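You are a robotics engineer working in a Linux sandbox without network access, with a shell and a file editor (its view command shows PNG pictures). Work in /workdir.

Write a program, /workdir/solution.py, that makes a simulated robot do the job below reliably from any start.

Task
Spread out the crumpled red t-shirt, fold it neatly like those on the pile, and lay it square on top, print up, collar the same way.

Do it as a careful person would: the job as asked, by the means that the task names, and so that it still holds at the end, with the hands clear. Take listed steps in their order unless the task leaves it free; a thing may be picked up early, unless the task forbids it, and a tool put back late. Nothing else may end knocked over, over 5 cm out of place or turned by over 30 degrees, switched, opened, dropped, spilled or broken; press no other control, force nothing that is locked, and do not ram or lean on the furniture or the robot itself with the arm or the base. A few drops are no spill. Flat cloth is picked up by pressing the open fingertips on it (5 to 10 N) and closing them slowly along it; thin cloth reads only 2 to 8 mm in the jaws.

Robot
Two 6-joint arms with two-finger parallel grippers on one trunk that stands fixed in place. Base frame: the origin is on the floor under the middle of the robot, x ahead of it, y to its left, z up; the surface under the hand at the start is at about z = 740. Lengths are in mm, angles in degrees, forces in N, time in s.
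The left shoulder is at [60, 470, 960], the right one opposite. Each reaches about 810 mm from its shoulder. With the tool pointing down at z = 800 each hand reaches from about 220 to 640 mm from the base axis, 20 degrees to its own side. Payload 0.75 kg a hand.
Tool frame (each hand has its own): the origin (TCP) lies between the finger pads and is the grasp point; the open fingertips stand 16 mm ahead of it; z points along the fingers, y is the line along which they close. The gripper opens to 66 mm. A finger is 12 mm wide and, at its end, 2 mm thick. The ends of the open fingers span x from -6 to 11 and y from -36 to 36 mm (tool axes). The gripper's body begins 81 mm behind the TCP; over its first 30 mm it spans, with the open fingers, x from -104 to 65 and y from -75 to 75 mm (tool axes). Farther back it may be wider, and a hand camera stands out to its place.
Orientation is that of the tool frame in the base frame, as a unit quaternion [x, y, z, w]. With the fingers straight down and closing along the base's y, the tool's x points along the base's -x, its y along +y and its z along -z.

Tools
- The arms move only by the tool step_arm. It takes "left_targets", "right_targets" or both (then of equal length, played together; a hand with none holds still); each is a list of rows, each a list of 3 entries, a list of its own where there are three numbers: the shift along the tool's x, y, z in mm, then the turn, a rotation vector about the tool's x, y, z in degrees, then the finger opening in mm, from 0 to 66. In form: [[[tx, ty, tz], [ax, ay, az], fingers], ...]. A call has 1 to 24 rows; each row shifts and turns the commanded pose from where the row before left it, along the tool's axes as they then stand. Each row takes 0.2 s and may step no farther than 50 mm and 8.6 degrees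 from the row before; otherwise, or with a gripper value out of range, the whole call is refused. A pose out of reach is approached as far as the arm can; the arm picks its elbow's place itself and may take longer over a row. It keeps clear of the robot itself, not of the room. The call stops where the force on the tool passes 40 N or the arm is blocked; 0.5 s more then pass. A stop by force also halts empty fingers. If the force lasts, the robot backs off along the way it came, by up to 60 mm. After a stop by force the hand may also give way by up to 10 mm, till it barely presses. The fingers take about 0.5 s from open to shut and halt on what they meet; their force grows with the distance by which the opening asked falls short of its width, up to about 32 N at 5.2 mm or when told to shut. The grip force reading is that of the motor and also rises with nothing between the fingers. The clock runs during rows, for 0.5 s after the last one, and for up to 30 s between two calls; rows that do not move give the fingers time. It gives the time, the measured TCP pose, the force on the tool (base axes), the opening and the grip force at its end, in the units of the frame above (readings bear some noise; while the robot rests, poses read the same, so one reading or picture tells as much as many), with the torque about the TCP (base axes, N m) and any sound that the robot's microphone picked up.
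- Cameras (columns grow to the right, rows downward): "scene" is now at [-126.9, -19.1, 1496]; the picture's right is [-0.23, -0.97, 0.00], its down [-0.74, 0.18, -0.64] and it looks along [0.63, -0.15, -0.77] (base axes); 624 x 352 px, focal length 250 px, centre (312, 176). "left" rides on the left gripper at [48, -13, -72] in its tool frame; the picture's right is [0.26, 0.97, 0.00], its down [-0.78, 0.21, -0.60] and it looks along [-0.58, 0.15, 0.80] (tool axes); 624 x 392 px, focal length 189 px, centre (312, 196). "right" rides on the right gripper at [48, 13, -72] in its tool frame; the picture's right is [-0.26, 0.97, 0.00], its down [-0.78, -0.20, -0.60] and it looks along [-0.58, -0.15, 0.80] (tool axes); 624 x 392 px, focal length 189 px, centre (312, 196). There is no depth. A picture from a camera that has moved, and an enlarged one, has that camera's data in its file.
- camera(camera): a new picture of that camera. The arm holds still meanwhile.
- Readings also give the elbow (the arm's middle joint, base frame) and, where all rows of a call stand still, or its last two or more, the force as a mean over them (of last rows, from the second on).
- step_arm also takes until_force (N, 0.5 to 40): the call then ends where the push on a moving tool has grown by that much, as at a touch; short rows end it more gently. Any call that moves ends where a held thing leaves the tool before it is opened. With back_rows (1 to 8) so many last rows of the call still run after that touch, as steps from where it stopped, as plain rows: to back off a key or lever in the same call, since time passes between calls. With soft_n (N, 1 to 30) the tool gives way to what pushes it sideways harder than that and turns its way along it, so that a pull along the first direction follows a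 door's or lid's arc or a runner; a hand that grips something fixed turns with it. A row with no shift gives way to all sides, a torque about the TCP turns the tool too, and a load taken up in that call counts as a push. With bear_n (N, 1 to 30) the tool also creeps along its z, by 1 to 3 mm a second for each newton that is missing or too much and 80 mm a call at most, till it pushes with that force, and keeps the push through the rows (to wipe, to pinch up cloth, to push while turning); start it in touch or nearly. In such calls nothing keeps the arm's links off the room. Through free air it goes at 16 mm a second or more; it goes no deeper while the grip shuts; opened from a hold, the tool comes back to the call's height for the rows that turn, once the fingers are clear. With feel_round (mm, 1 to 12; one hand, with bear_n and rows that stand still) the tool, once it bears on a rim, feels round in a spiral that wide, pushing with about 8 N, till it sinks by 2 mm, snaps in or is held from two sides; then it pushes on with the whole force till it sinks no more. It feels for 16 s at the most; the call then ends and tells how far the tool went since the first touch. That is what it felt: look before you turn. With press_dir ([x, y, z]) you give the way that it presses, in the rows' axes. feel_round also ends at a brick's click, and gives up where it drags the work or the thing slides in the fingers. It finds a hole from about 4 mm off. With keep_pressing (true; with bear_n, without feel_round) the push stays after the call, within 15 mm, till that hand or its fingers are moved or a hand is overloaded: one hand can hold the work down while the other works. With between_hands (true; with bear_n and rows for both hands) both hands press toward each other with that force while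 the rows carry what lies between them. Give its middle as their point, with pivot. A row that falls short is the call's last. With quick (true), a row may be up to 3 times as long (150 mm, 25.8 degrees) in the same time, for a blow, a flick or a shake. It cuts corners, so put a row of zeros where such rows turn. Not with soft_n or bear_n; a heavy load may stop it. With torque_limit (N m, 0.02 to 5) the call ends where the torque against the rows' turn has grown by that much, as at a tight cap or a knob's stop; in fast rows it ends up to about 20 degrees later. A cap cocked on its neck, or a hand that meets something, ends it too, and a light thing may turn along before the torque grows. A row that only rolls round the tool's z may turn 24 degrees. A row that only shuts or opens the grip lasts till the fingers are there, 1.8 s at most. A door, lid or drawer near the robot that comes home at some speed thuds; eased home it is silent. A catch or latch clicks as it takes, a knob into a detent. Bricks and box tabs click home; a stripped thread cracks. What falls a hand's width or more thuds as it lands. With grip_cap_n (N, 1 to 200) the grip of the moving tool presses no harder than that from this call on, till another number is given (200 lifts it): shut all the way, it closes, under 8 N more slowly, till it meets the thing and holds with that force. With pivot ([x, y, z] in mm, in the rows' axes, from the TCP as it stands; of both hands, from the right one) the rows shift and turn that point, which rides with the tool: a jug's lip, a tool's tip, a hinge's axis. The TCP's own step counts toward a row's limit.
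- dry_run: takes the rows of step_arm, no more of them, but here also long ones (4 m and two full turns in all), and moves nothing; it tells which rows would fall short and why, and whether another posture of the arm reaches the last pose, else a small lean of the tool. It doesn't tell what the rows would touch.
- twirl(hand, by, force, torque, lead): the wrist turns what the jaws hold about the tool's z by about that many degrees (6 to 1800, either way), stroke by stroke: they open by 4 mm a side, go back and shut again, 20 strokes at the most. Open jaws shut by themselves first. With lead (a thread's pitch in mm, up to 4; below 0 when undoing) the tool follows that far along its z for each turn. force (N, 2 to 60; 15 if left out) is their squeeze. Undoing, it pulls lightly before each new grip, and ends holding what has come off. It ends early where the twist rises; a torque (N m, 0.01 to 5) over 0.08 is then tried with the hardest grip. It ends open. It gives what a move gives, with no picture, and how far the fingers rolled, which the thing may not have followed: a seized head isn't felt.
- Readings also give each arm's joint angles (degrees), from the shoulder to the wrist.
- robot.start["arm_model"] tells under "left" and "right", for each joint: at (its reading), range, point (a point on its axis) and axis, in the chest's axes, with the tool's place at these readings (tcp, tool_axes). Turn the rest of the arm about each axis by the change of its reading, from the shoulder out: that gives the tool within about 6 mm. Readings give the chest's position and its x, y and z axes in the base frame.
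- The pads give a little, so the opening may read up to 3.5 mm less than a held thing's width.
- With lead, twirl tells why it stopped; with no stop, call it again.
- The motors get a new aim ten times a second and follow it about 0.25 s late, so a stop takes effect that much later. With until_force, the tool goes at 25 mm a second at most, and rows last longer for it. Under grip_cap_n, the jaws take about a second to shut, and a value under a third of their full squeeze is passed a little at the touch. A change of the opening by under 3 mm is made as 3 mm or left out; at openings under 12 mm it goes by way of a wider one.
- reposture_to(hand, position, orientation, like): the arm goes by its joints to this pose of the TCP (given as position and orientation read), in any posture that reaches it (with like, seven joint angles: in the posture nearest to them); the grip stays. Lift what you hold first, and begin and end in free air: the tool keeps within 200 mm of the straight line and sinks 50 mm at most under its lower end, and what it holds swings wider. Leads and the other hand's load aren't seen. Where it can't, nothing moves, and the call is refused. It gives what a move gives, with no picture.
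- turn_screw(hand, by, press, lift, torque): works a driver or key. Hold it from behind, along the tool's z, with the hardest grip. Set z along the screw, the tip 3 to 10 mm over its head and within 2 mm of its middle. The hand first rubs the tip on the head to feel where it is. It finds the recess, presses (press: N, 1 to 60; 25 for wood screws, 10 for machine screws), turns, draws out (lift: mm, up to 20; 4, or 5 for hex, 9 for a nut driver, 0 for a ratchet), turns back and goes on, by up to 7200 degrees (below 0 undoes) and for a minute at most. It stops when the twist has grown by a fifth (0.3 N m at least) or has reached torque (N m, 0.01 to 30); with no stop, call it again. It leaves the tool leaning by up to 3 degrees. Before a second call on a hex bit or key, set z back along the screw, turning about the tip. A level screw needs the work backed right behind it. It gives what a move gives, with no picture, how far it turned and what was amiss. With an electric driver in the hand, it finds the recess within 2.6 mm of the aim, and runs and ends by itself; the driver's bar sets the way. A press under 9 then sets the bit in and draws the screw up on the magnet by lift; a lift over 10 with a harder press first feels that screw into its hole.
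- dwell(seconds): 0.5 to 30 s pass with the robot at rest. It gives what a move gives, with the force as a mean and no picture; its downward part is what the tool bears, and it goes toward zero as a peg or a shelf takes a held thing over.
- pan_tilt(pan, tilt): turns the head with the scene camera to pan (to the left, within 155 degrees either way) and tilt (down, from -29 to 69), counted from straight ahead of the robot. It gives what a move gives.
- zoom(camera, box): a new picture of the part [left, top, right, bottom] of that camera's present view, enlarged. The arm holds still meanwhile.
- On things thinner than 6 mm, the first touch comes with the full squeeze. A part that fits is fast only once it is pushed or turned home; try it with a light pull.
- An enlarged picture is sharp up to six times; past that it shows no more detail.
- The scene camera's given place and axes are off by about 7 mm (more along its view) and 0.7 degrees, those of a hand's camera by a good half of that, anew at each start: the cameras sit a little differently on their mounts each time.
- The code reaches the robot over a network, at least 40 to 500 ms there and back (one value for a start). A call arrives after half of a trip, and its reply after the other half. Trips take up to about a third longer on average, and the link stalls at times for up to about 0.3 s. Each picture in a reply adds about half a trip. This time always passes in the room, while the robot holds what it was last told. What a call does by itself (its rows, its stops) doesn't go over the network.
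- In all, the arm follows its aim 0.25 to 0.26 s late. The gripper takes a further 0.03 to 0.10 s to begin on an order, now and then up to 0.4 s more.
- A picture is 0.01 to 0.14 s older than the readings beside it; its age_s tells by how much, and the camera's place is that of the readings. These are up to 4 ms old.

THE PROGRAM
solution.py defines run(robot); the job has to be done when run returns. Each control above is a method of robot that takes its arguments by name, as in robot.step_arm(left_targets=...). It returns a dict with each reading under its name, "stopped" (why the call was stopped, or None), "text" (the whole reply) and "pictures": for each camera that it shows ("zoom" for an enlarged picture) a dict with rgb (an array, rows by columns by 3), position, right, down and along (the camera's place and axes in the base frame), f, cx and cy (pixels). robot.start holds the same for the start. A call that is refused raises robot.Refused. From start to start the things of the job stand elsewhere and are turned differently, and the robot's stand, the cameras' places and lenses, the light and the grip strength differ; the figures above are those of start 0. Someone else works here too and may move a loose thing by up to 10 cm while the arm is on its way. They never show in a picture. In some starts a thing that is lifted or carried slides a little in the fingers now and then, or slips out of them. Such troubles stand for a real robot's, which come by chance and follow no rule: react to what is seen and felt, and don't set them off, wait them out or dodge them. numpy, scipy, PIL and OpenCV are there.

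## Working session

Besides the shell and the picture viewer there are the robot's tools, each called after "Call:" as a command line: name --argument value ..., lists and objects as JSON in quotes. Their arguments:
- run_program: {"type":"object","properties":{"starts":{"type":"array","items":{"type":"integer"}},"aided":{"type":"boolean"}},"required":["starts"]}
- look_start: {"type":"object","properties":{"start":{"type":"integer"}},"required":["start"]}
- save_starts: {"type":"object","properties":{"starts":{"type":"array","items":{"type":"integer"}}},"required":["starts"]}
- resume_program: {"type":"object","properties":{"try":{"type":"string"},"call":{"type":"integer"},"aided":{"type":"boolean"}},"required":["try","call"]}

Start 0 reads:
clock: 0.0
left_position: [330.9, 126.1, 1048.7]
left_orientation: [0.001, 1.0, 0.004, -0.003]
left_contact_force: [0.1, 0.1, 0.0]
left_wrist_torque: [0.03, 0.0, -0.01]
left_finger_gap: 66.0
left_grip_force: 0.2
left_joint angles: [51.8, 16.2, 0.0, 70.7, 0.0, 93.9, 51.7]
left_elbow: [147.1, 360.0, 1231.9]
right_position: [329.5, -130.0, 1028.8]
right_orientation: [0.0, 1.0, -0.005, -0.004]
right_contact_force: [-0.1, 0.6, 0.1]
right_wrist_torque: [-0.02, 0.03, 0.0]
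right_finger_gap: 66.0
right_grip_force: 0.0
right_joint angles: [51.6, 15.3, 0.0, 75.7, 0.0, 89.8, 51.5]
right_elbow: [145.0, -363.0, 1234.0]
chest position: [0.1, 0.1, 960.0]
chest axes: [[1.0, -0.0002, 0.0], [0.0002, 1.0, 0.0], [0.0, 0.0, 1.0]]
head pan, tilt: [-13.4, 49.9]
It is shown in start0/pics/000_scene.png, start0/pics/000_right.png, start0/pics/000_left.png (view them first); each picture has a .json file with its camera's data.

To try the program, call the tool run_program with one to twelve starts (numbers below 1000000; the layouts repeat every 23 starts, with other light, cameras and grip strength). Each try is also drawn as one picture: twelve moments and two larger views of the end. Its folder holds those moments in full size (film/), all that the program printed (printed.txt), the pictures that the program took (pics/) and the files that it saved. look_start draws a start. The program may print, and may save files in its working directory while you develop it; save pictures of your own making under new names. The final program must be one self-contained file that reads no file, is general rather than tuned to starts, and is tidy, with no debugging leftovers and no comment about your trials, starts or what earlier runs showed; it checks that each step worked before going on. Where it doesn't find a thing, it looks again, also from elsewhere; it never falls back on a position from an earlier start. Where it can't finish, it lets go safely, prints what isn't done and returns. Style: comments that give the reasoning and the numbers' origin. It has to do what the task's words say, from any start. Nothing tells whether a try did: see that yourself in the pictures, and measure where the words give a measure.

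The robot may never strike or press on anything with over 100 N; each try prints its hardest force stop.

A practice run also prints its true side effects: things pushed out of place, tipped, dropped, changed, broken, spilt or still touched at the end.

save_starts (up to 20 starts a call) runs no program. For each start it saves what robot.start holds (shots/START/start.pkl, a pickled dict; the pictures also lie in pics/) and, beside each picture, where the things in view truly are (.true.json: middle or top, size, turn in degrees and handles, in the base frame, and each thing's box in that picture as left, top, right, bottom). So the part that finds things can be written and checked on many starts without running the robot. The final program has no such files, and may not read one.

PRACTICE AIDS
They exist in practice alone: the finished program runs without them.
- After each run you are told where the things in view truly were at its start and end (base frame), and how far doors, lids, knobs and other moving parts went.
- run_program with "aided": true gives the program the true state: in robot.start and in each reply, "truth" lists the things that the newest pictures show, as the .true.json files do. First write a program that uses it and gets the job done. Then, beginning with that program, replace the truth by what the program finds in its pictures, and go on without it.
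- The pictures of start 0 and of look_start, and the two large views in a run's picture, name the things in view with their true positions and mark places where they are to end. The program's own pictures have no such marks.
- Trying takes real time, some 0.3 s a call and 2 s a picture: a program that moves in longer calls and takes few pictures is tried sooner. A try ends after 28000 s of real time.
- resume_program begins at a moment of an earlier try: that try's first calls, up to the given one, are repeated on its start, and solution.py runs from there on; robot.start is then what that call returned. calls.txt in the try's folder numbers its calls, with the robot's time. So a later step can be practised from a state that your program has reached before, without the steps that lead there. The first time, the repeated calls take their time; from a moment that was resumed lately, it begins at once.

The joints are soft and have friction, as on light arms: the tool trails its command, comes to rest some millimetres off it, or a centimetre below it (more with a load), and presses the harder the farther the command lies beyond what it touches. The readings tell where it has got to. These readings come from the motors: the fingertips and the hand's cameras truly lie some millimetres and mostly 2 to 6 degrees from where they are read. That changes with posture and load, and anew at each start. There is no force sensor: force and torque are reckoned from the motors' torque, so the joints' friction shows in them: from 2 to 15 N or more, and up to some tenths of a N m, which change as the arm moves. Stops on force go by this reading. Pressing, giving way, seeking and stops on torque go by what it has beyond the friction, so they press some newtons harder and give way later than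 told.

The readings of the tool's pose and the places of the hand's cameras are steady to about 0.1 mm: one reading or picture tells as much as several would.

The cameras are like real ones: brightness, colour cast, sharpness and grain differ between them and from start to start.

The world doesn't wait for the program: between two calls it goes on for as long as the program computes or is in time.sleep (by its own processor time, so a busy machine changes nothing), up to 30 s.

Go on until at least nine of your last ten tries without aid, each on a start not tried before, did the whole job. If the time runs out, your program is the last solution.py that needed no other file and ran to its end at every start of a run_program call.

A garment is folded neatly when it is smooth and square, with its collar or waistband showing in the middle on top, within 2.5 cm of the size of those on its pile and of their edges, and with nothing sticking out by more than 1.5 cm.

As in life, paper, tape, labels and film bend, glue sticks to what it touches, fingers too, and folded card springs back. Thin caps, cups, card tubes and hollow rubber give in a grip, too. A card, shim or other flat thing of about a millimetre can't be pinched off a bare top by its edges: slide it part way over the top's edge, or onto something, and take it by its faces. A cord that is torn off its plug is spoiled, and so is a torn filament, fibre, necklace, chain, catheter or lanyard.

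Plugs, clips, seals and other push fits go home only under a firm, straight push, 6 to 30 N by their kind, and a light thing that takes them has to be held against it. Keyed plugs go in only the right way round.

```bash
cd /workdir; ls -laR . | head -50; cat start0/pics/*.json; nproc; free -g; python3 --version
```

```text
.:
total 16
drwxr-xr-x  4 agent agent 4096 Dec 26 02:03 .
drwxr-xr-x 22 root  root  4096 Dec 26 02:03 ..
drwxr-xr-x  2 agent agent 4096 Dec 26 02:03 pics
drwxr-xr-x  3 agent agent 4096 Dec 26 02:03 start0

./pics:
total 8
drwxr-xr-x 2 agent agent 4096 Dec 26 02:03 .
drwxr-xr-x 4 agent agent 4096 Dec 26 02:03 ..

./start0:
total 12
drwxr-xr-x 3 agent agent 4096 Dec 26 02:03 .
drwxr-xr-x 4 agent agent 4096 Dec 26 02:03 ..
drwxr-xr-x 2 agent agent 4096 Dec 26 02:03 pics

./start0/pics:
total 964
drwxr-xr-x 2 agent agent   4096 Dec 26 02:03 .
drwxr-xr-x 3 agent agent   4096 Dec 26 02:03 ..
-rw-r--r-- 1 agent agent    195 Jan  1  1970 000_left.json
-rw-r--r-- 1 agent agent 309315 Jan  1  1970 000_left.png
-rw-r--r-- 1 agent agent    197 Jan  1  1970 000_right.json
-rw-r--r-- 1 agent agent 346859 Jan  1  1970 000_right.png
-rw-r--r-- 1 agent agent    198 Jan  1  1970 000_scene.json
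-rw-r--r-- 1 agent agent 305932 Jan  1  1970 000_scene.png
{"position": [283.9, 112.2, 1120.8], "right": [-0.2547, 0.967, 0.0104], "down": [0.7798, 0.1989, 0.5936], "along": [0.5719, 0.1592, -0.8047], "f": 189.1, "cx": 312.0, "cy": 196.0, "age_s": 0.024}{"position": [282.3, -115.3, 1102.6], "right": [0.2557, 0.9667, -0.0125], "down": [0.7794, -0.1985, 0.5942], "along": [0.572, -0.1616, -0.8042], "f": 189.1, "cx": 312.0, "cy": 196.0, "age_s": 0.03}{"position": [-126.9, -19.1, 1496.0], "right": [-0.2328, -0.9725, 0.0], "down": [-0.7441, 0.1781, -0.6439], "along": [0.6263, -0.1499, -0.7651], "f": 250.0, "cx": 312.0, "cy": 176.0, "age_s": 0.015}2
               total        used        free      shared  buff/cache   available
Mem:               3           0           3           0           0           3
Swap:              0           0           0
Python 3.13.15
```

View /workdir/start0/pics/000_scene.png

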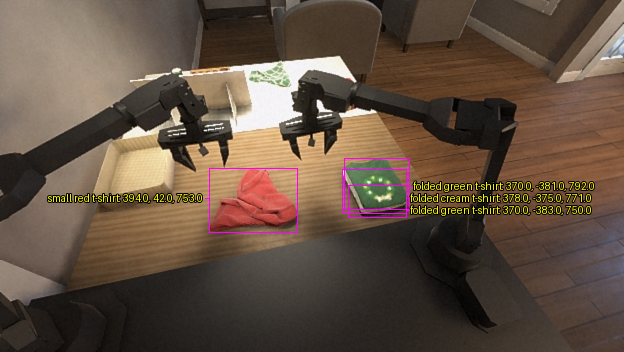

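View /workdir/start0/pics/000_right.png

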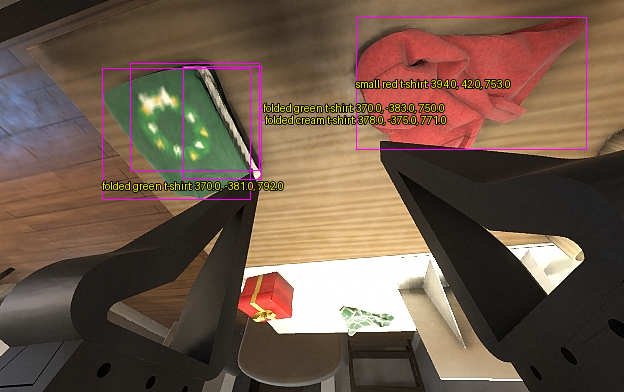

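View /workdir/start0/pics/000_left.png

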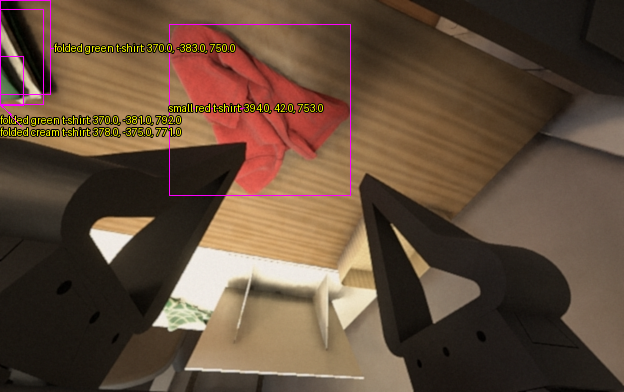

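Call:
save_starts --starts '[0,1,2,3,4,5,6,7,8,9,10,11,12,13,14,15,16,17,18,19]'

```text
shots/0: start.pkl, pics/000_scene.true.json, pics/000_right.true.json, pics/000_left.true.json
shots/1: start.pkl, pics/000_scene.true.json, pics/000_right.true.json, pics/000_left.true.json
shots/2: start.pkl, pics/000_scene.true.json, pics/000_right.true.json, pics/000_left.true.json
shots/3: start.pkl, pics/000_scene.true.json, pics/000_right.true.json, pics/000_left.true.json
shots/4: start.pkl, pics/000_scene.true.json, pics/000_right.true.json, pics/000_left.true.json
shots/5: start.pkl, pics/000_scene.true.json, pics/000_right.true.json, pics/000_left.true.json
shots/6: start.pkl, pics/000_scene.true.json, pics/000_right.true.json, pics/000_left.true.json
shots/7: start.pkl, pics/000_scene.true.json, pics/000_right.true.json, pics/000_left.true.json
shots/8: start.pkl, pics/000_scene.true.json, pics/000_right.true.json, pics/000_left.true.json
shots/9: start.pkl, pics/000_scene.true.json, pics/000_right.true.json, pics/000_left.true.json
shots/10: start.pkl, pics/000_scene.true.json, pics/000_right.true.json, pics/000_left.true.json
shots/11: start.pkl, pics/000_scene.true.json, pics/000_right.true.json, pics/000_left.true.json
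shots/12: start.pkl, pics/000_scene.true.json, pics/000_right.true.json, pics/000_left.true.json
shots/13: start.pkl, pics/000_scene.true.json, pics/000_right.true.json, pics/000_left.true.json
shots/14: start.pkl, pics/000_scene.true.json, pics/000_right.true.json, pics/000_left.true.json
shots/15: start.pkl, pics/000_scene.true.json, pics/000_right.true.json, pics/000_left.true.json
shots/16: start.pkl, pics/000_scene.true.json, pics/000_right.true.json, pics/000_left.true.json
shots/17: start.pkl, pics/000_scene.true.json, pics/000_right.true.json, pics/000_left.true.json
shots/18: start.pkl, pics/000_scene.true.json, pics/000_right.true.json, pics/000_left.true.json
shots/19: start.pkl, pics/000_scene.true.json, pics/000_right.true.json, pics/000_left.true.json
```

Call:
look_start --start 1

```text
clock: 0.0
left_position: [327.5, 135.2, 1034.9]
left_orientation: [0.001, 1.0, 0.005, -0.003]
left_contact_force: [0.0, 0.3, -0.2]
left_wrist_torque: [-0.03, 0.0, -0.01]
left_finger_gap: 65.9
left_grip_force: 0.0
left_joint angles: [51.4, 14.2, 0.0, 76.2, 0.0, 90.4, 51.3]
left_elbow: [141.9, 367.1, 1236.1]
right_position: [322.5, -145.9, 1023.3]
right_orientation: [0.0, 1.0, -0.005, -0.004]
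right_contact_force: [-0.2, 0.4, -0.2]
right_wrist_torque: [-0.01, -0.01, -0.02]
right_finger_gap: 65.9
right_grip_force: 0.1
right_joint angles: [51.0, 11.9, 0.0, 81.6, 0.0, 87.2, 51.0]
right_elbow: [135.9, -377.0, 1241.1]
chest position: [0.1, 0.0, 960.1]
chest axes: [[1.0, -0.0002, 0.0], [0.0002, 1.0, 0.0], [0.0, 0.0, 1.0]]
head pan, tilt: [11.6, 56.6]
pictures: runs/002_start1/pics/000_scene.png, runs/002_start1/pics/000_right.png, runs/002_start1/pics/000_left.png
```

```bash
cd /workdir; cat shots/0/pics/000_scene.true.json; echo; python3 -c "
import pickle
s=pickle.load(open('shots/0/start.pkl','rb'))
for k,v in s.items():
    if k=='pictures':
        for c,p in v.items(): print(c,{a:(b.shape if hasattr(b,'shape') else b) for a,b in p.items()})
    else: print(k,repr(v))
"; pip list 2>/dev/null; which gcc g++ cc clang
```

```text
{"time_s": 0.0, "things": [{"name": "small red t-shirt", "centre": [394.0, 42.0, 753.0], "corners": [[571.0, 74.0, 744.0], [324.0, 209.0, 746.0], [296.0, -65.0, 763.0], [538.0, -5.0, 743.0]], "top_z": 788.0, "own_corners": [[438.0, 176.0, 757.0], [318.0, 35.0, 741.0], [571.0, 74.0, 744.0], [424.0, 3.0, 756.0]], "lies_open": 0.35, "neck": [422.0, 15.0, 750.0], "box": [209, 168, 297, 232]}, {"name": "folded green t-shirt", "centre": [370.0, -381.0, 792.0], "size": [189.0, 229.0, 21.0], "yaw": -90.0, "tilt": 0, "foot_top_z": [782.0, 802.0], "box": [344, 158, 409, 209]}, {"name": "folded cream t-shirt", "centre": [378.0, -375.0, 771.0], "size": [189.0, 229.0, 21.0], "yaw": -89.0, "tilt": 0, "foot_top_z": [758.0, 783.0], "box": [342, 169, 406, 213]}, {"name": "folded green t-shirt", "centre": [370.0, -383.0, 750.0], "size": [189.0, 229.0, 21.0], "yaw": -91.0, "tilt": 0, "foot_top_z": [738.0, 762.0], "box": [348, 185, 406, 217]}]}
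stopped None
text 'clock: 0.0\nleft_position: [330.9, 126.1, 1048.7]\nleft_orientation: [0.001, 1.0, 0.004, -0.003]\nleft_contact_force: [0.1, 0.1, 0.0]\nleft_wrist_torque: [0.03, 0.0, -0.01]\nleft_finger_gap: 66.0\nleft_grip_force: 0.2\nleft_joint angles: [51.8, 16.2, 0.0, 70.7, 0.0, 93.9, 51.7]\nleft_elbow: [147.1, 360.0, 1231.9]\nright_position: [329.5, -130.0, 1028.8]\nright_orientation: [0.0, 1.0, -0.005, -0.004]\nright_contact_force: [-0.1, 0.6, 0.1]\nright_wrist_torque: [-0.02, 0.03, 0.0]\nright_finger_gap: 66.0\nright_grip_force: 0.0\nright_joint angles: [51.6, 15.3, 0.0, 75.7, 0.0, 89.8, 51.5]\nright_elbow: [145.0, -363.0, 1234.0]\nchest position: [0.1, 0.1, 960.0]\nchest axes: [[1.0, -0.0002, 0.0], [0.0002, 1.0, 0.0], [0.0, 0.0, 1.0]]\nhead pan, tilt: [-13.4, 49.9]'
clock 0.0
left_position [330.9, 126.1, 1048.7]
left_orientation [0.001, 1.0, 0.004, -0.003]
left_contact_force [0.1, 0.1, 0.0]
left_wrist_torque [0.03, 0.0, -0.01]
left_finger_gap 66.0
left_grip_force 0.2
left_joint angles [51.8, 16.2, 0.0, 70.7, 0.0, 93.9, 51.7]
left_elbow [147.1, 360.0, 1231.9]
right_position [329.5, -130.0, 1028.8]
right_orientation [0.0, 1.0, -0.005, -0.004]
right_contact_force [-0.1, 0.6, 0.1]
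right_wrist_torque [-0.02, 0.03, 0.0]
right_finger_gap 66.0
right_grip_force 0.0
right_joint angles [51.6, 15.3, 0.0, 75.7, 0.0, 89.8, 51.5]
right_elbow [145.0, -363.0, 1234.0]
chest position [0.1, 0.1, 960.0]
chest axes [[1.0, -0.0002, 0.0], [0.0002, 1.0, 0.0], [0.0, 0.0, 1.0]]
head pan, tilt [-13.4, 49.9]
scene {'position': (3,), 'right': (3,), 'down': (3,), 'along': (3,), 'f': 250.0, 'cx': 312.0, 'cy': 176.0, 'age_s': 0.015, 'rgb': (352, 624, 3)}
right {'position': (3,), 'right': (3,), 'down': (3,), 'along': (3,), 'f': 189.1, 'cx': 312.0, 'cy': 196.0, 'age_s': 0.03, 'rgb': (392, 624, 3)}
left {'position': (3,), 'right': (3,), 'down': (3,), 'along': (3,), 'f': 189.1, 'cx': 312.0, 'cy': 196.0, 'age_s': 0.024, 'rgb': (392, 624, 3)}
arm_model {'left': {'at': [51.75, 16.15, 0.0, 70.67, 0.04, 93.9, 51.66], 'range': [[-175.0, 175.0], [-104.0, 70.0], [0.0, 0.0], [2.0, 178.0], [-175.0, 175.0], [-105.0, 126.0], [-175.0, 175.0]], 'point': [[60.0, 470.0, -48.1], [60.0, 470.0, 0.0], [60.0, 470.0, 0.0], [147.1, 359.5, 271.6], [270.7, 202.7, 282.7], [332.5, 124.3, 288.2], [331.6, 125.3, 183.5]], 'axis': [[0.0, 0.0, -1.0], [0.7854, 0.619, 0.0], [0.0, 0.0, 0.0], [0.7854, 0.619, 0.0], [-0.6181, 0.7841, -0.0555], [0.7854, 0.619, -0.0007], [0.0083, -0.0095, 0.9999]], 'slides': [False, False, False, False, False, False, False], 'tcp': [330.9, 126.2, 88.5], 'tool_axes': [[-1.0, 0.0009, 0.0075], [0.0009, 1.0, 0.0095], [-0.0075, 0.0095, -0.9999]]}, 'right': {'at': [51.62, 15.3, 0.0, 75.65, -0.02, 89.81, 51.53], 'range': [[-175.0, 175.0], [-104.0, 70.0], [0.0, 0.0], [2.0, 178.0], [-175.0, 175.0], [-105.0, 126.0], [-175.0, 175.0]], 'point': [[60.0, -470.0, -48.0], [60.0, -470.0, 0.0], [60.0, -470.0, 0.0], [144.8, -362.9, 273.7], [269.0, -206.2, 270.3], [331.0, -127.8, 268.7], [330.2, -128.9, 163.9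]], 'axis': [[0.0, 0.0, 1.0], [-0.7839, 0.6208, 0.0], [0.0, 0.0, 0.0], [-0.7839, 0.6208, 0.0], [0.6208, 0.7838, -0.0166], [-0.7839, 0.6208, -0.0004], [-0.0079, -0.0107, -0.9999]], 'slides': [False, False, False, False, False, False, False], 'tcp': [329.5, -129.9, 69.0], 'tool_axes': [[-1.0, -0.0007, 0.0072], [-0.0008, 0.9999, -0.0107], [-0.0072, -0.0107, -0.9999]]}}which: no gcc in (/usr/local/sbin:/usr/local/bin:/usr/sbin:/usr/bin:/sbin:/bin)
which: no g++ in (/usr/local/sbin:/usr/local/bin:/usr/sbin:/usr/bin:/sbin:/bin)
which: no cc in (/usr/local/sbin:/usr/local/bin:/usr/sbin:/usr/bin:/sbin:/bin)
which: no clang in (/usr/local/sbin:/usr/local/bin:/usr/sbin:/usr/bin:/sbin:/bin)
```

Call:
save_starts --starts '[20,21,22,23,24,25,26]'

```text
shots/20: start.pkl, pics/000_scene.true.json, pics/000_right.true.json, pics/000_left.true.json
shots/21: start.pkl, pics/000_scene.true.json, pics/000_right.true.json, pics/000_left.true.json
shots/22: start.pkl, pics/000_scene.true.json, pics/000_right.true.json, pics/000_left.true.json
shots/23: start.pkl, pics/000_scene.true.json, pics/000_right.true.json, pics/000_left.true.json
shots/24: start.pkl, pics/000_scene.true.json, pics/000_right.true.json, pics/000_left.true.json
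shots/25: start.pkl, pics/000_scene.true.json, pics/000_right.true.json, pics/000_left.true.json
shots/26: start.pkl, pics/000_scene.true.json, pics/000_right.true.json, pics/000_left.true.json
```

```bash
cd /workdir; python3 -c "
import numpy, scipy, cv2, PIL; print(numpy.__version__, scipy.__version__, cv2.__version__, PIL.__version__)
import importlib
for m in ['matplotlib','numba','torch','sklearn','skimage','mujoco']:
    try: importlib.import_module(m); print(m,'ok')
    except Exception as e: print(m,'no')
"
mkdir -p tools view; cat > tools/starts.py <<'E'
import pickle, json, numpy as np, cv2
ims=[]
for i in range(27):
    s=pickle.load(open(f'shots/{i}/start.pkl','rb'))
    t=json.load(open(f'shots/{i}/pics/000_scene.true.json'))
    p=s['pictures']['scene']
    print(i, 'cam',np.round(p['position']),p['f'],s['head pan, tilt'],s['chest position'])
    for th in t['things']:
        if 'own_corners' in th: print('    ',th['name'],th['centre'],th['lies_open'],th['top_z'])
        else: print('    ',th['name'],th.get('centre'),th.get('size'),th.get('yaw'))
    im=p['rgb'].copy(); cv2.putText(im,str(i),(5,25),0,0.9,(255,255,0),2)
    ims.append(im)
for k in range(3):
    g=np.vstack([np.hstack(ims[k*9+r*3:k*9+r*3+3]) for r in range(3)])
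    cv2.imwrite(f'view/starts{k}.png',g[...,::-1])
E
python3 tools/starts.py
```

```text
2.3.5 1.16.1 4.12.0 12.3.0
matplotlib no
numba no
torch no
sklearn no
skimage no
mujoco ok
0 cam [-127.  -19. 1496.] 250.0 [-13.4, 49.9] [0.1, 0.1, 960.0]
     small red t-shirt [394.0, 42.0, 753.0] 0.35 788.0
     folded green t-shirt [370.0, -381.0, 792.0] [189.0, 229.0, 21.0] -90.0
     folded cream t-shirt [378.0, -375.0, 771.0] [189.0, 229.0, 21.0] -89.0
     folded green t-shirt [370.0, -383.0, 750.0] [189.0, 229.0, 21.0] -91.0
1 cam [-134.   15. 1487.] 266.7 [11.6, 56.6] [0.1, 0.0, 960.1]
     small red t-shirt [411.0, 7.0, 753.0] 0.34 788.0
     folded green t-shirt [420.0, -381.0, 792.0] [189.0, 229.0, 21.0] -90.0
     folded cream t-shirt [428.0, -375.0, 771.0] [189.0, 229.0, 21.0] -89.0
     folded green t-shirt [420.0, -383.0, 750.0] [189.0, 229.0, 21.0] -91.0
2 cam [-139.  -24. 1484.] 212.5 [-19.4, 58.7] [-0.1, -0.1, 960.1]
     small red t-shirt [389.0, 67.0, 753.0] 0.34 788.0
     folded green t-shirt [420.0, -281.0, 792.0] [189.0, 229.0, 21.0] -90.0
     folded cream t-shirt [428.0, -275.0, 771.0] [189.0, 229.0, 21.0] -89.0
     folded green t-shirt [420.0, -283.0, 750.0] [189.0, 229.0, 21.0] -91.0
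3 cam [-134.   -6. 1484.] 217.0 [-4.6, 58.4] [0.0, -0.2, 960.0]
     small red t-shirt [413.0, 23.0, 753.0] 0.35 788.0
     folded green t-shirt [370.0, -331.0, 792.0] [189.0, 229.0, 21.0] -90.0
     folded cream t-shirt [378.0, -325.0, 771.0] [189.0, 229.0, 21.0] -89.0
     folded green t-shirt [370.0, -333.0, 750.0] [189.0, 229.0, 21.0] -91.0
4 cam [-132.    7. 1487.] 228.3 [5.6, 56.4] [0.1, -0.2, 960.0]
     small red t-shirt [407.0, 172.0, 753.0] 0.35 788.0
     folded green t-shirt [420.0, -281.0, 792.0] [189.0, 229.0, 21.0] -90.0
     folded cream t-shirt [428.0, -275.0, 771.0] [189.0, 229.0, 21.0] -89.0
     folded green t-shirt [420.0, -283.0, 750.0] [189.0, 229.0, 21.0] -91.0
5 cam [-126.   -6. 1495.] 282.4 [-4.4, 50.5] [-0.1, -0.1, 960.1]
     small red t-shirt [410.0, 63.0, 753.0] 0.34 788.0
     folded green t-shirt [420.0, -281.0, 792.0] [189.0, 229.0, 21.0] -90.0
     folded cream t-shirt [428.0, -275.0, 771.0] [189.0, 229.0, 21.0] -89.0
     folded green t-shirt [420.0, -283.0, 750.0] [189.0, 229.0, 21.0] -91.0
6 cam [-137.   43. 1496.] 219.1 [31.5, 50.3] [0.1, 0.3, 960.2]
     small red t-shirt [371.0, 30.0, 753.0] 0.34 788.0
     folded green t-shirt [370.0, -381.0, 792.0] [189.0, 229.0, 21.0] -90.0
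     folded cream t-shirt [378.0, -375.0, 771.0] [189.0, 229.0, 21.0] -89.0
     folded green t-shirt [370.0, -383.0, 750.0] [189.0, 229.0, 21.0] -91.0
7 cam [-117.   -5. 1509.] 211.0 [-3.0, 41.3] [-0.0, 0.1, 960.0]
     small red t-shirt [475.0, 78.0, 753.0] 0.34 788.0
     folded green t-shirt [470.0, -331.0, 792.0] [189.0, 229.0, 21.0] -90.0
     folded cream t-shirt [478.0, -325.0, 771.0] [189.0, 229.0, 21.0] -89.0
     folded green t-shirt [470.0, -333.0, 750.0] [189.0, 229.0, 21.0] -91.0
8 cam [-128.   40. 1505.] 216.0 [26.7, 43.9] [0.0, 0.1, 959.9]
     small red t-shirt [452.0, 40.0, 753.0] 0.34 788.0
     folded green t-shirt [420.0, -331.0, 792.0] [189.0, 229.0, 21.0] -90.0
     folded cream t-shirt [428.0, -325.0, 771.0] [189.0, 229.0, 21.0] -89.0
     folded green t-shirt [420.0, -333.0, 750.0] [189.0, 229.0, 21.0] -91.0
9 cam [-131.   40. 1501.] 252.2 [27.6, 46.6] [0.0, 0.0, 960.2]
     small red t-shirt [398.0, 82.0, 753.0] 0.34 788.0
     folded green t-shirt [420.0, -331.0, 792.0] [189.0, 229.0, 21.0] -90.0
     folded cream t-shirt [428.0, -325.0, 771.0] [189.0, 229.0, 21.0] -89.0
     folded green t-shirt [420.0, -333.0, 750.0] [189.0, 229.0, 21.0] -91.0
10 cam [-133.   43. 1501.] 223.0 [30.2, 46.3] [-0.1, 0.1, 959.9]
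     small red t-shirt [372.0, 67.0, 753.0] 0.34 788.0
     folded green t-shirt [370.0, -381.0, 792.0] [189.0, 229.0, 21.0] -90.0
     folded cream t-shirt [378.0, -375.0, 771.0] [189.0, 229.0, 21.0] -89.0
     folded green t-shirt [370.0, -383.0, 750.0] [189.0, 229.0, 21.0] -91.0
11 cam [-122.   10. 1500.] 224.8 [6.7, 46.8] [0.1, 0.1, 959.9]
     small red t-shirt [421.0, 51.0, 753.0] 0.34 788.0
     folded green t-shirt [420.0, -381.0, 792.0] [189.0, 229.0, 21.0] -90.0
     folded cream t-shirt [428.0, -375.0, 771.0] [189.0, 229.0, 21.0] -89.0
12 cam [-120.    2. 1503.] 258.3 [1.0, 45.1] [-0.0, -0.1, 960.0]
     small red t-shirt [362.0, 142.0, 753.0] 0.34 788.0
     folded green t-shirt [420.0, -281.0, 792.0] [189.0, 229.0, 21.0] -90.0
     folded cream t-shirt [428.0, -275.0, 771.0] [189.0, 229.0, 21.0] -89.0
     folded green t-shirt [420.0, -283.0, 750.0] [189.0, 229.0, 21.0] -91.0
     low laundry basket [690.0, 570.0, 777.0] [225.0, 295.0, 75.0] -87.0
13 cam [-122.   -8. 1500.] 239.2 [-5.6, 47.2] [-0.1, 0.2, 960.1]
     small red t-shirt [337.0, 105.0, 753.0] 0.34 788.0
     folded green t-shirt [370.0, -331.0, 792.0] [189.0, 229.0, 21.0] -90.0
     folded cream t-shirt [378.0, -325.0, 771.0] [189.0, 229.0, 21.0] -89.0
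     low laundry basket [640.0, 520.0, 777.0] [225.0, 295.0, 75.0] -87.0
     folded green t-shirt [370.0, -333.0, 750.0] [189.0, 229.0, 21.0] -91.0
14 cam [-122.  -12. 1502.] 286.2 [-7.9, 45.8] [0.1, 0.2, 959.9]
     small red t-shirt [451.0, 114.0, 753.0] 0.34 788.0
     folded green t-shirt [470.0, -331.0, 792.0] [189.0, 229.0, 21.0] -90.0
     folded cream t-shirt [478.0, -325.0, 771.0] [189.0, 229.0, 21.0] -89.0
     folded green t-shirt [470.0, -333.0, 750.0] [189.0, 229.0, 21.0] -91.0
15 cam [-132.   27. 1492.] 265.2 [19.7, 52.9] [0.1, 0.0, 960.1]
     small red t-shirt [340.0, 17.0, 753.0] 0.34 788.0
     folded green t-shirt [370.0, -331.0, 792.0] [189.0, 229.0, 21.0] -90.0
     folded cream t-shirt [378.0, -325.0, 771.0] [189.0, 229.0, 21.0] -89.0
     folded green t-shirt [370.0, -333.0, 750.0] [189.0, 229.0, 21.0] -91.0
     low laundry basket [640.0, 520.0, 777.0] [225.0, 295.0, 75.0] -87.0
16 cam [-147.   16. 1475.] 233.0 [15.2, 66.2] [0.1, 0.0, 960.0]
     small red t-shirt [308.0, 46.0, 753.0] 0.35 788.0
     folded green t-shirt [320.0, -331.0, 792.0] [189.0, 229.0, 21.0] -90.0
     folded cream t-shirt [328.0, -325.0, 771.0] [189.0, 229.0, 21.0] -89.0
     folded green t-shirt [320.0, -333.0, 750.0] [189.0, 229.0, 21.0] -91.0
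     low laundry basket [590.0, 520.0, 777.0] [225.0, 295.0, 75.0] -87.0
17 cam [-131.   -6. 1488.] 280.1 [-4.1, 55.5] [0.0, 0.1, 960.0]
     small red t-shirt [383.0, 116.0, 753.0] 0.34 788.0
     folded green t-shirt [420.0, -331.0, 792.0] [189.0, 229.0, 21.0] -90.0
     folded cream t-shirt [428.0, -325.0, 771.0] [189.0, 229.0, 21.0] -89.0
     folded green t-shirt [420.0, -333.0, 750.0] [189.0, 229.0, 21.0] -91.0
18 cam [-136.  -10. 1483.] 210.3 [-7.6, 59.3] [-0.0, 0.2, 960.0]
     small red t-shirt [414.0, -15.0, 753.0] 0.34 788.0
     folded green t-shirt [420.0, -381.0, 792.0] [189.0, 229.0, 21.0] -90.0
     folded cream t-shirt [428.0, -375.0, 771.0] [189.0, 229.0, 21.0] -89.0
     folded green t-shirt [420.0, -383.0, 750.0] [189.0, 229.0, 21.0] -91.0
19 cam [-143.   27. 1482.] 277.4 [22.8, 60.7] [0.1, 0.1, 960.0]
     small red t-shirt [390.0, 57.0, 753.0] 0.34 788.0
     folded green t-shirt [370.0, -381.0, 792.0] [189.0, 229.0, 21.0] -90.0
     folded cream t-shirt [378.0, -375.0, 771.0] [189.0, 229.0, 21.0] -89.0
     folded green t-shirt [370.0, -383.0, 750.0] [189.0, 229.0, 21.0] -91.0
     low laundry basket [640.0, 470.0, 777.0] [225.0, 295.0, 75.0] -87.0
20 cam [-116.    5. 1511.] 254.3 [3.2, 39.9] [-0.2, -0.1, 959.8]
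     small red t-shirt [487.0, 174.0, 753.0] 0.34 788.0
     folded green t-shirt [470.0, -281.0, 792.0] [189.0, 229.0, 21.0] -90.0
     folded cream t-shirt [478.0, -275.0, 771.0] [189.0, 229.0, 21.0] -89.0
     folded green t-shirt [470.0, -283.0, 750.0] [189.0, 229.0, 21.0] -91.0
21 cam [-144.  -11. 1476.] 246.9 [-10.1, 65.3] [-0.0, 0.0, 960.2]
     small red t-shirt [321.0, -49.0, 753.0] 0.34 788.0
     folded green t-shirt [370.0, -381.0, 792.0] [189.0, 229.0, 21.0] -90.0
     folded cream t-shirt [378.0, -375.0, 771.0] [189.0, 229.0, 21.0] -89.0
     folded green t-shirt [370.0, -383.0, 750.0] [189.0, 229.0, 21.0] -91.0
22 cam [-133.   41. 1500.] 238.0 [28.9, 47.4] [-0.1, 0.0, 960.0]
     small red t-shirt [493.0, 100.0, 753.0] 0.34 788.0
     folded green t-shirt [470.0, -331.0, 792.0] [189.0, 229.0, 21.0] -90.0
23 cam [-133.   -9. 1486.] 283.1 [-7.3, 57.1] [0.0, 0.0, 960.1]
     small red t-shirt [394.0, 42.0, 753.0] 0.35 788.0
     folded green t-shirt [370.0, -381.0, 792.0] [189.0, 229.0, 21.0] -90.0
     folded cream t-shirt [378.0, -375.0, 771.0] [189.0, 229.0, 21.0] -89.0
     folded green t-shirt [370.0, -383.0, 750.0] [189.0, 229.0, 21.0] -91.0
24 cam [-132.  -24. 1491.] 217.3 [-17.8, 53.6] [0.0, 0.1, 960.1]
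     small red t-shirt [411.0, 7.0, 753.0] 0.34 788.0
     folded green t-shirt [420.0, -381.0, 792.0] [189.0, 229.0, 21.0] -90.0
     folded cream t-shirt [428.0, -375.0, 771.0] [189.0, 229.0, 21.0] -89.0
25 cam [-150.   32. 1478.] 211.9 [29.4, 64.1] [0.1, 0.0, 960.2]
     small red t-shirt [389.0, 67.0, 753.0] 0.34 788.0
     folded green t-shirt [420.0, -281.0, 792.0] [189.0, 229.0, 21.0] -90.0
     folded cream t-shirt [428.0, -275.0, 771.0] [189.0, 229.0, 21.0] -89.0
     folded green t-shirt [420.0, -283.0, 750.0] [189.0, 229.0, 21.0] -91.0
26 cam [-134.   -4. 1486.] 255.7 [-3.0, 57.7] [-0.0, -0.0, 960.1]
     small red t-shirt [413.0, 23.0, 753.0] 0.35 788.0
     folded green t-shirt [370.0, -331.0, 792.0] [189.0, 229.0, 21.0] -90.0
     folded cream t-shirt [378.0, -325.0, 771.0] [189.0, 229.0, 21.0] -89.0
     folded green t-shirt [370.0, -333.0, 750.0] [189.0, 229.0, 21.0] -91.0
```

View /workdir/view/starts0.png

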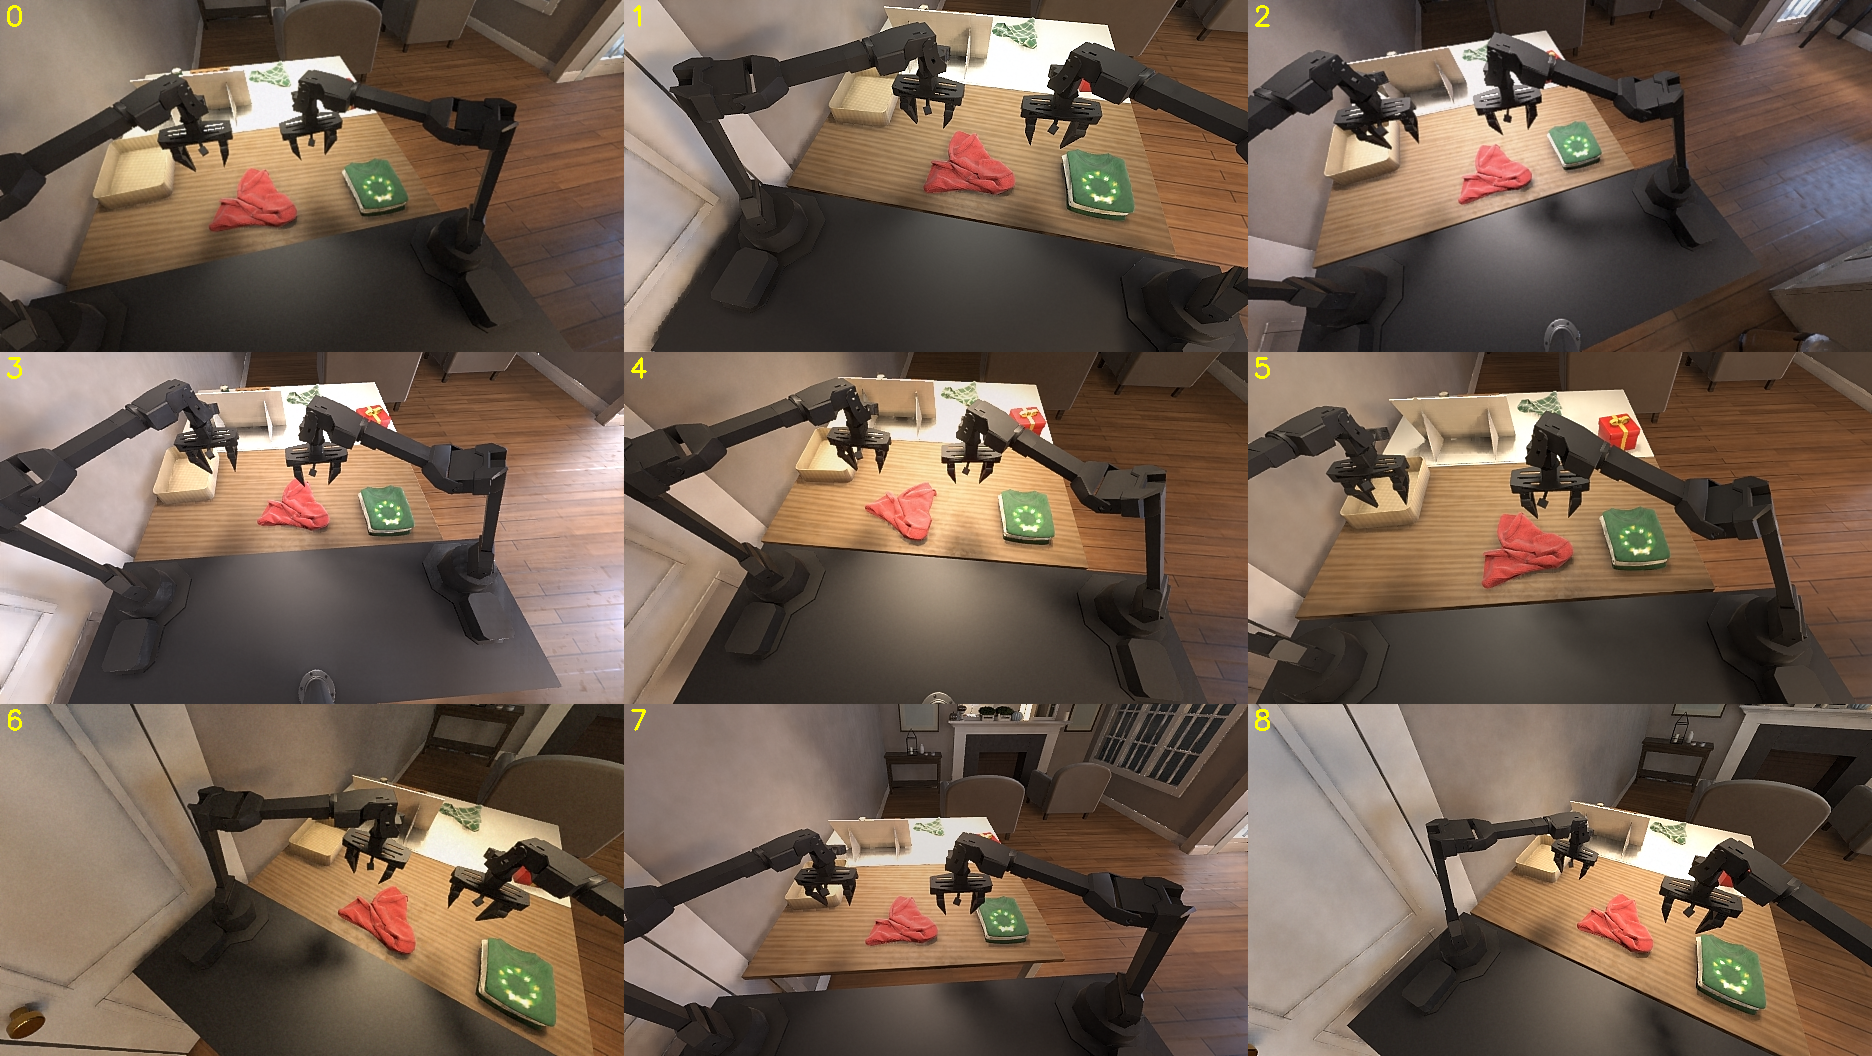

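View /workdir/view/starts1.png

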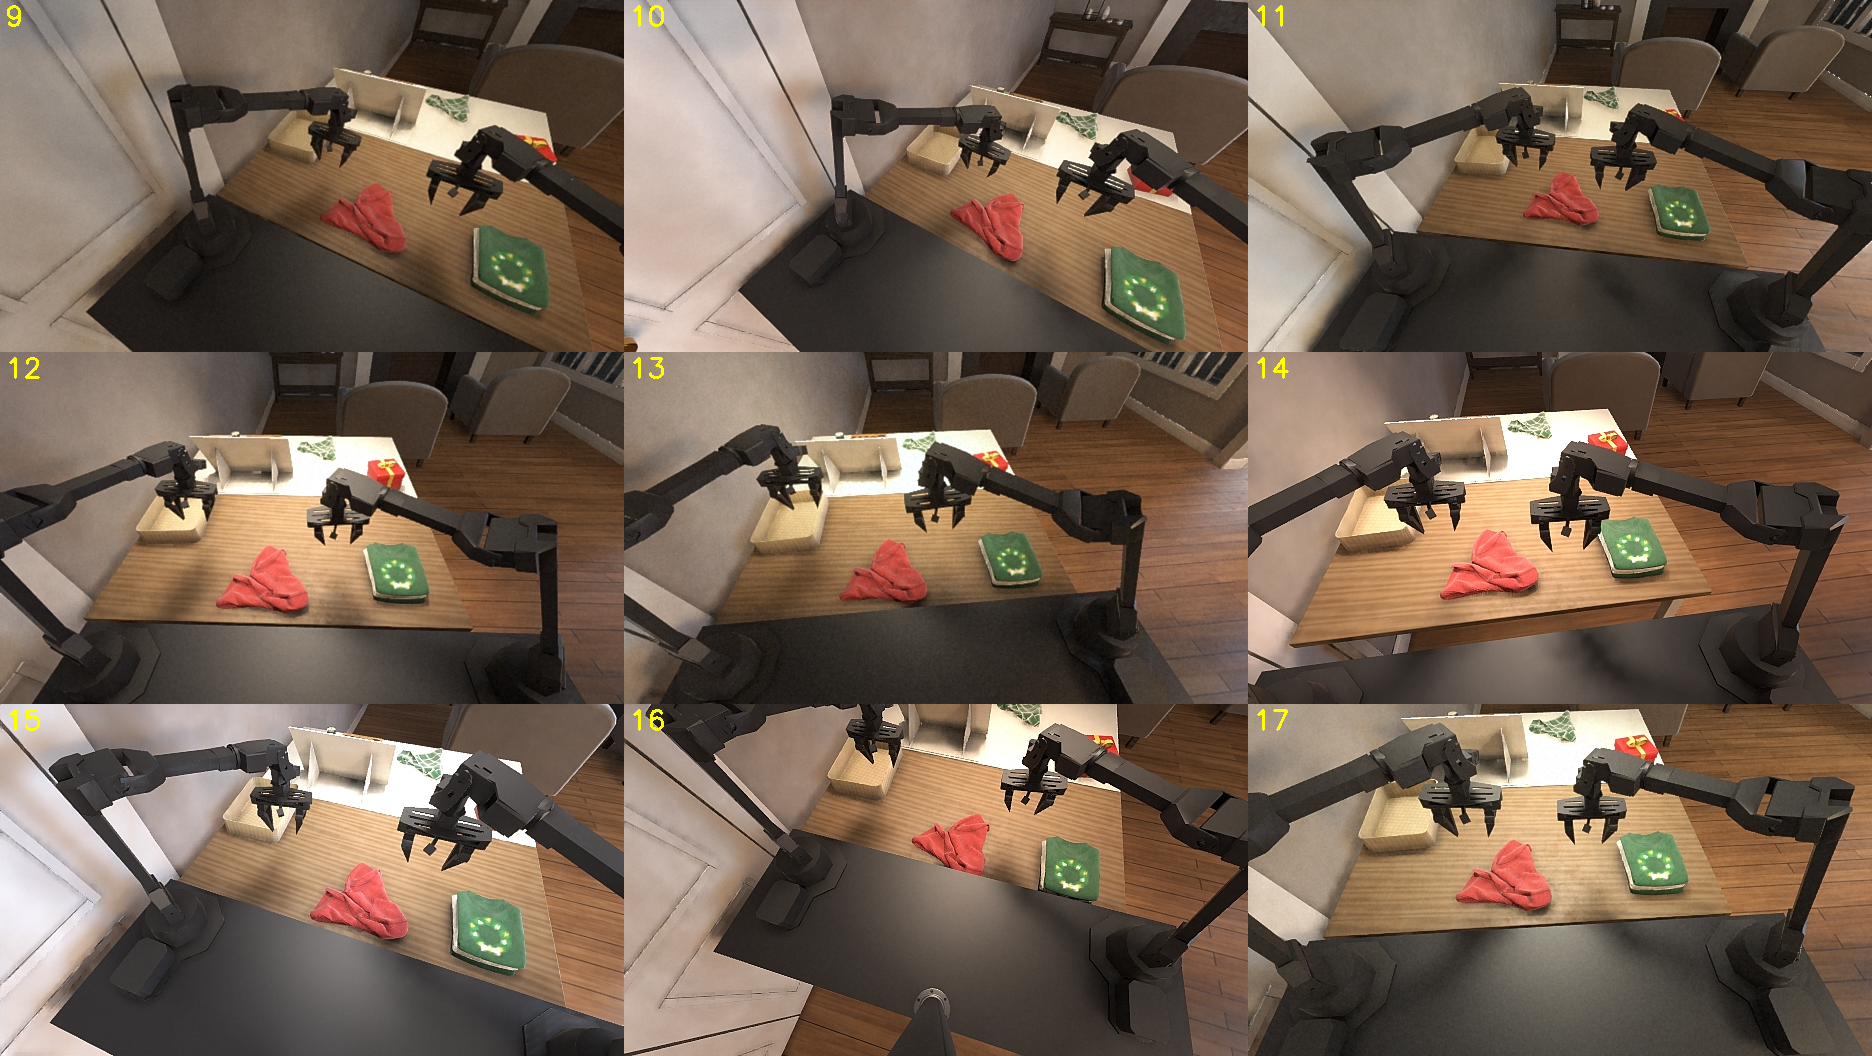

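View /workdir/view/starts2.png

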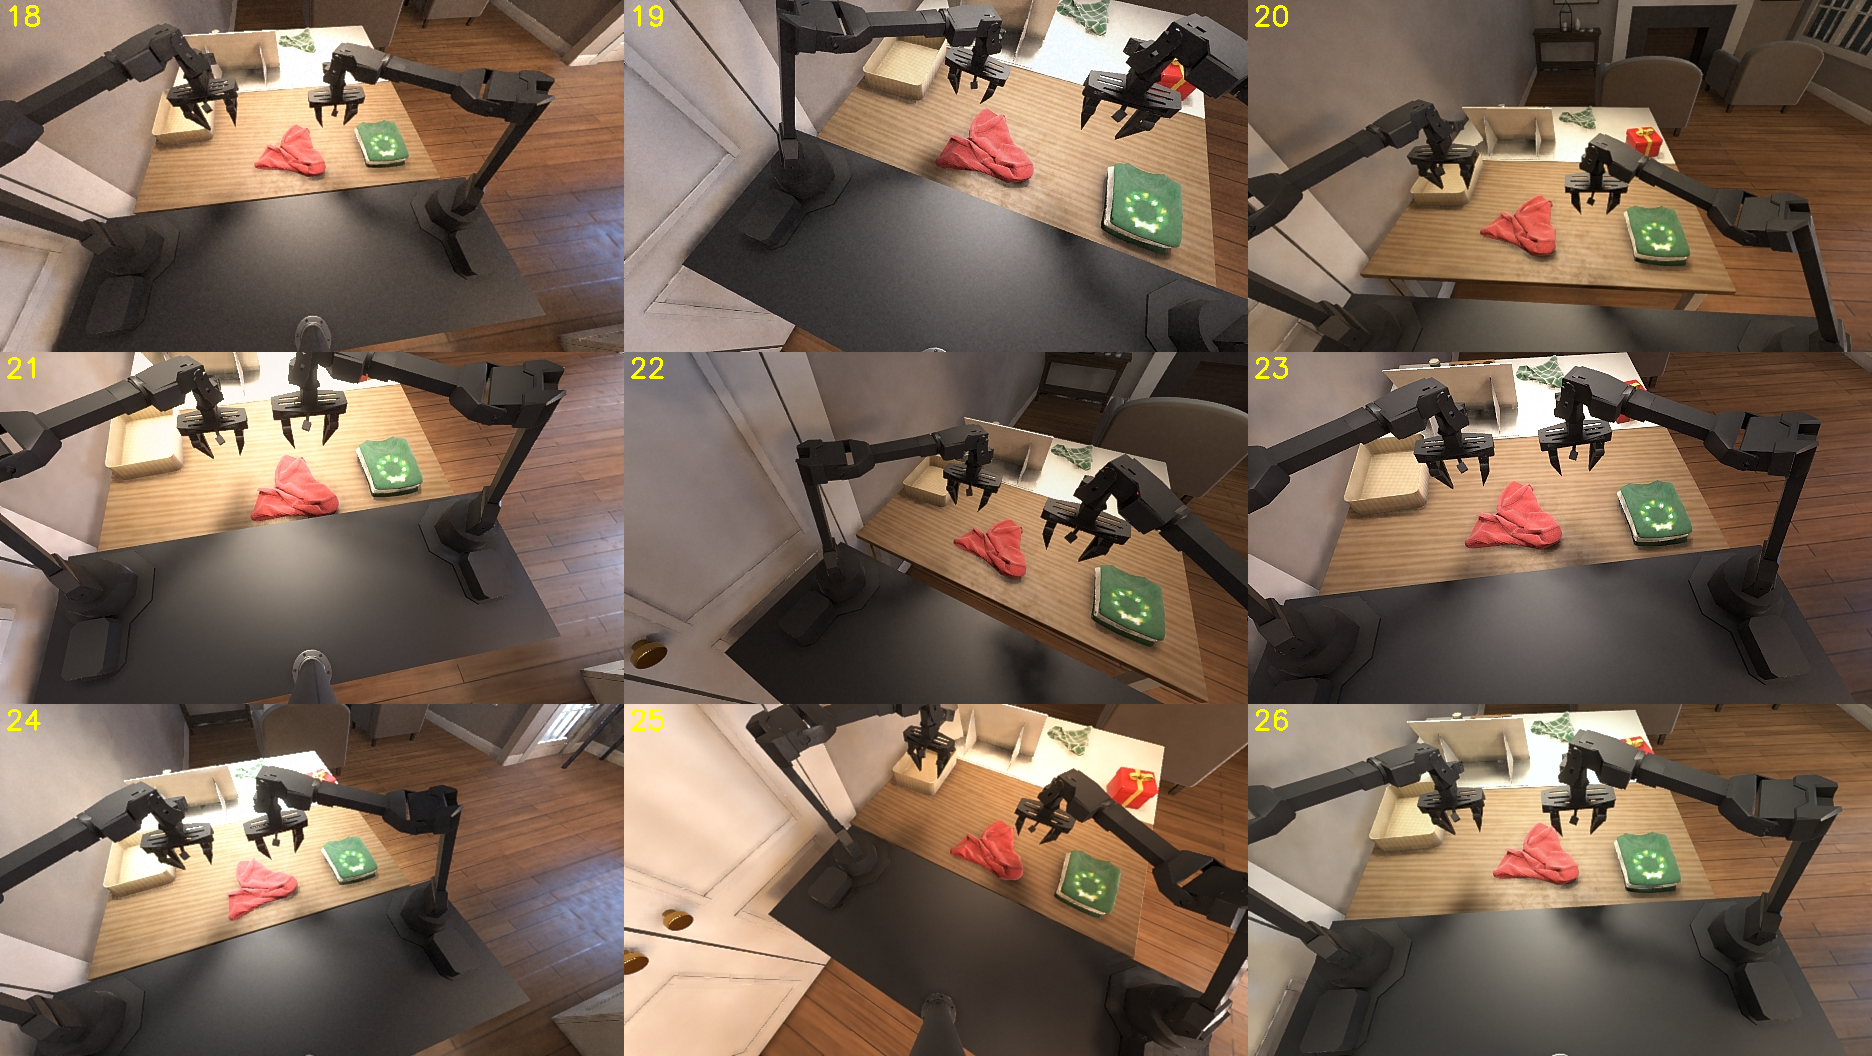

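```bash
cd /workdir; python3 -c "import mujoco; print(mujoco.__version__)"; cat > solution.py <<'E'
import numpy as np, time, os
from scipy.spatial.transform import Rotation as Rot

DOWN = Rot.from_quat([0,1,0,0])
def rows_to(p0,R0,p1,R1,g,step=45,astep=8):
    d=np.asarray(p1,float)-p0; rv=(R0.inv()*R1).as_rotvec(degrees=True)
    n=int(max(1,np.ceil(np.linalg.norm(d)/step),np.ceil(np.linalg.norm(rv)/astep)))
    rows=[];R=R0
    for i in range(n):
        rows.append([list(R.inv().apply(d/n)),list(rv/n),g]); R=R*Rot.from_rotvec(rv/n,degrees=True)
    return rows
def run(robot):
    print(os.getcwd())
    r=robot.start
    print(r.get('truth'))
    t=time.time()
    r=robot.pan_tilt(pan=0,tilt=52); print(r.keys(), r['text'], list(r['pictures']), time.time()-t)
    L=rows_to(np.array(r['left_position']),Rot.from_quat(r['left_orientation']),[250,520,1050],DOWN,66)
    R=rows_to(np.array(r['right_position']),Rot.from_quat(r['right_orientation']),[250,-560,1050],DOWN,66)
    n=max(len(L),len(R)); z=[[0,0,0],[0,0,0],66]
    L+= [z]*(n-len(L)); R+=[z]*(n-len(R))
    t=time.time(); r=robot.step_arm(left_targets=L,right_targets=R); print(r['text'],list(r['pictures']),time.time()-t)
    t=time.time(); r=robot.step_arm(left_targets=[z],right_targets=[z]); print(r['text'],list(r['pictures']),time.time()-t)
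    t=time.time(); r=robot.camera(camera='scene'); print(r['text'],list(r['pictures']),time.time()-t)
    p=r['pictures']['scene']
    def proj(P):
        d=np.array(P)-p['position']; return np.array([p['cx']+p['f']*d@p['right']/(d@p['along']),p['cy']+p['f']*d@p['down']/(d@p['along'])])
    for c,w in (([410,60,750],70),([370,-381,800],60),([450,50,740],200)):
        u=proj(c); box=[int(u[0]-w),int(u[1]-w*.7),int(u[0]+w),int(u[1]+w*.7)]
        t=time.time(); r=robot.zoom(camera='scene',box=box); q=r['pictures']['zoom']; print(box,r['text'],{k:(v.shape if k=='rgb' else v) for k,v in q.items()},time.time()-t)
        print(r.get('truth'))
    t=time.time(); r=robot.dwell(seconds=5); print(r['text'],time.time()-t)
E
```

```text
3.10.0
```

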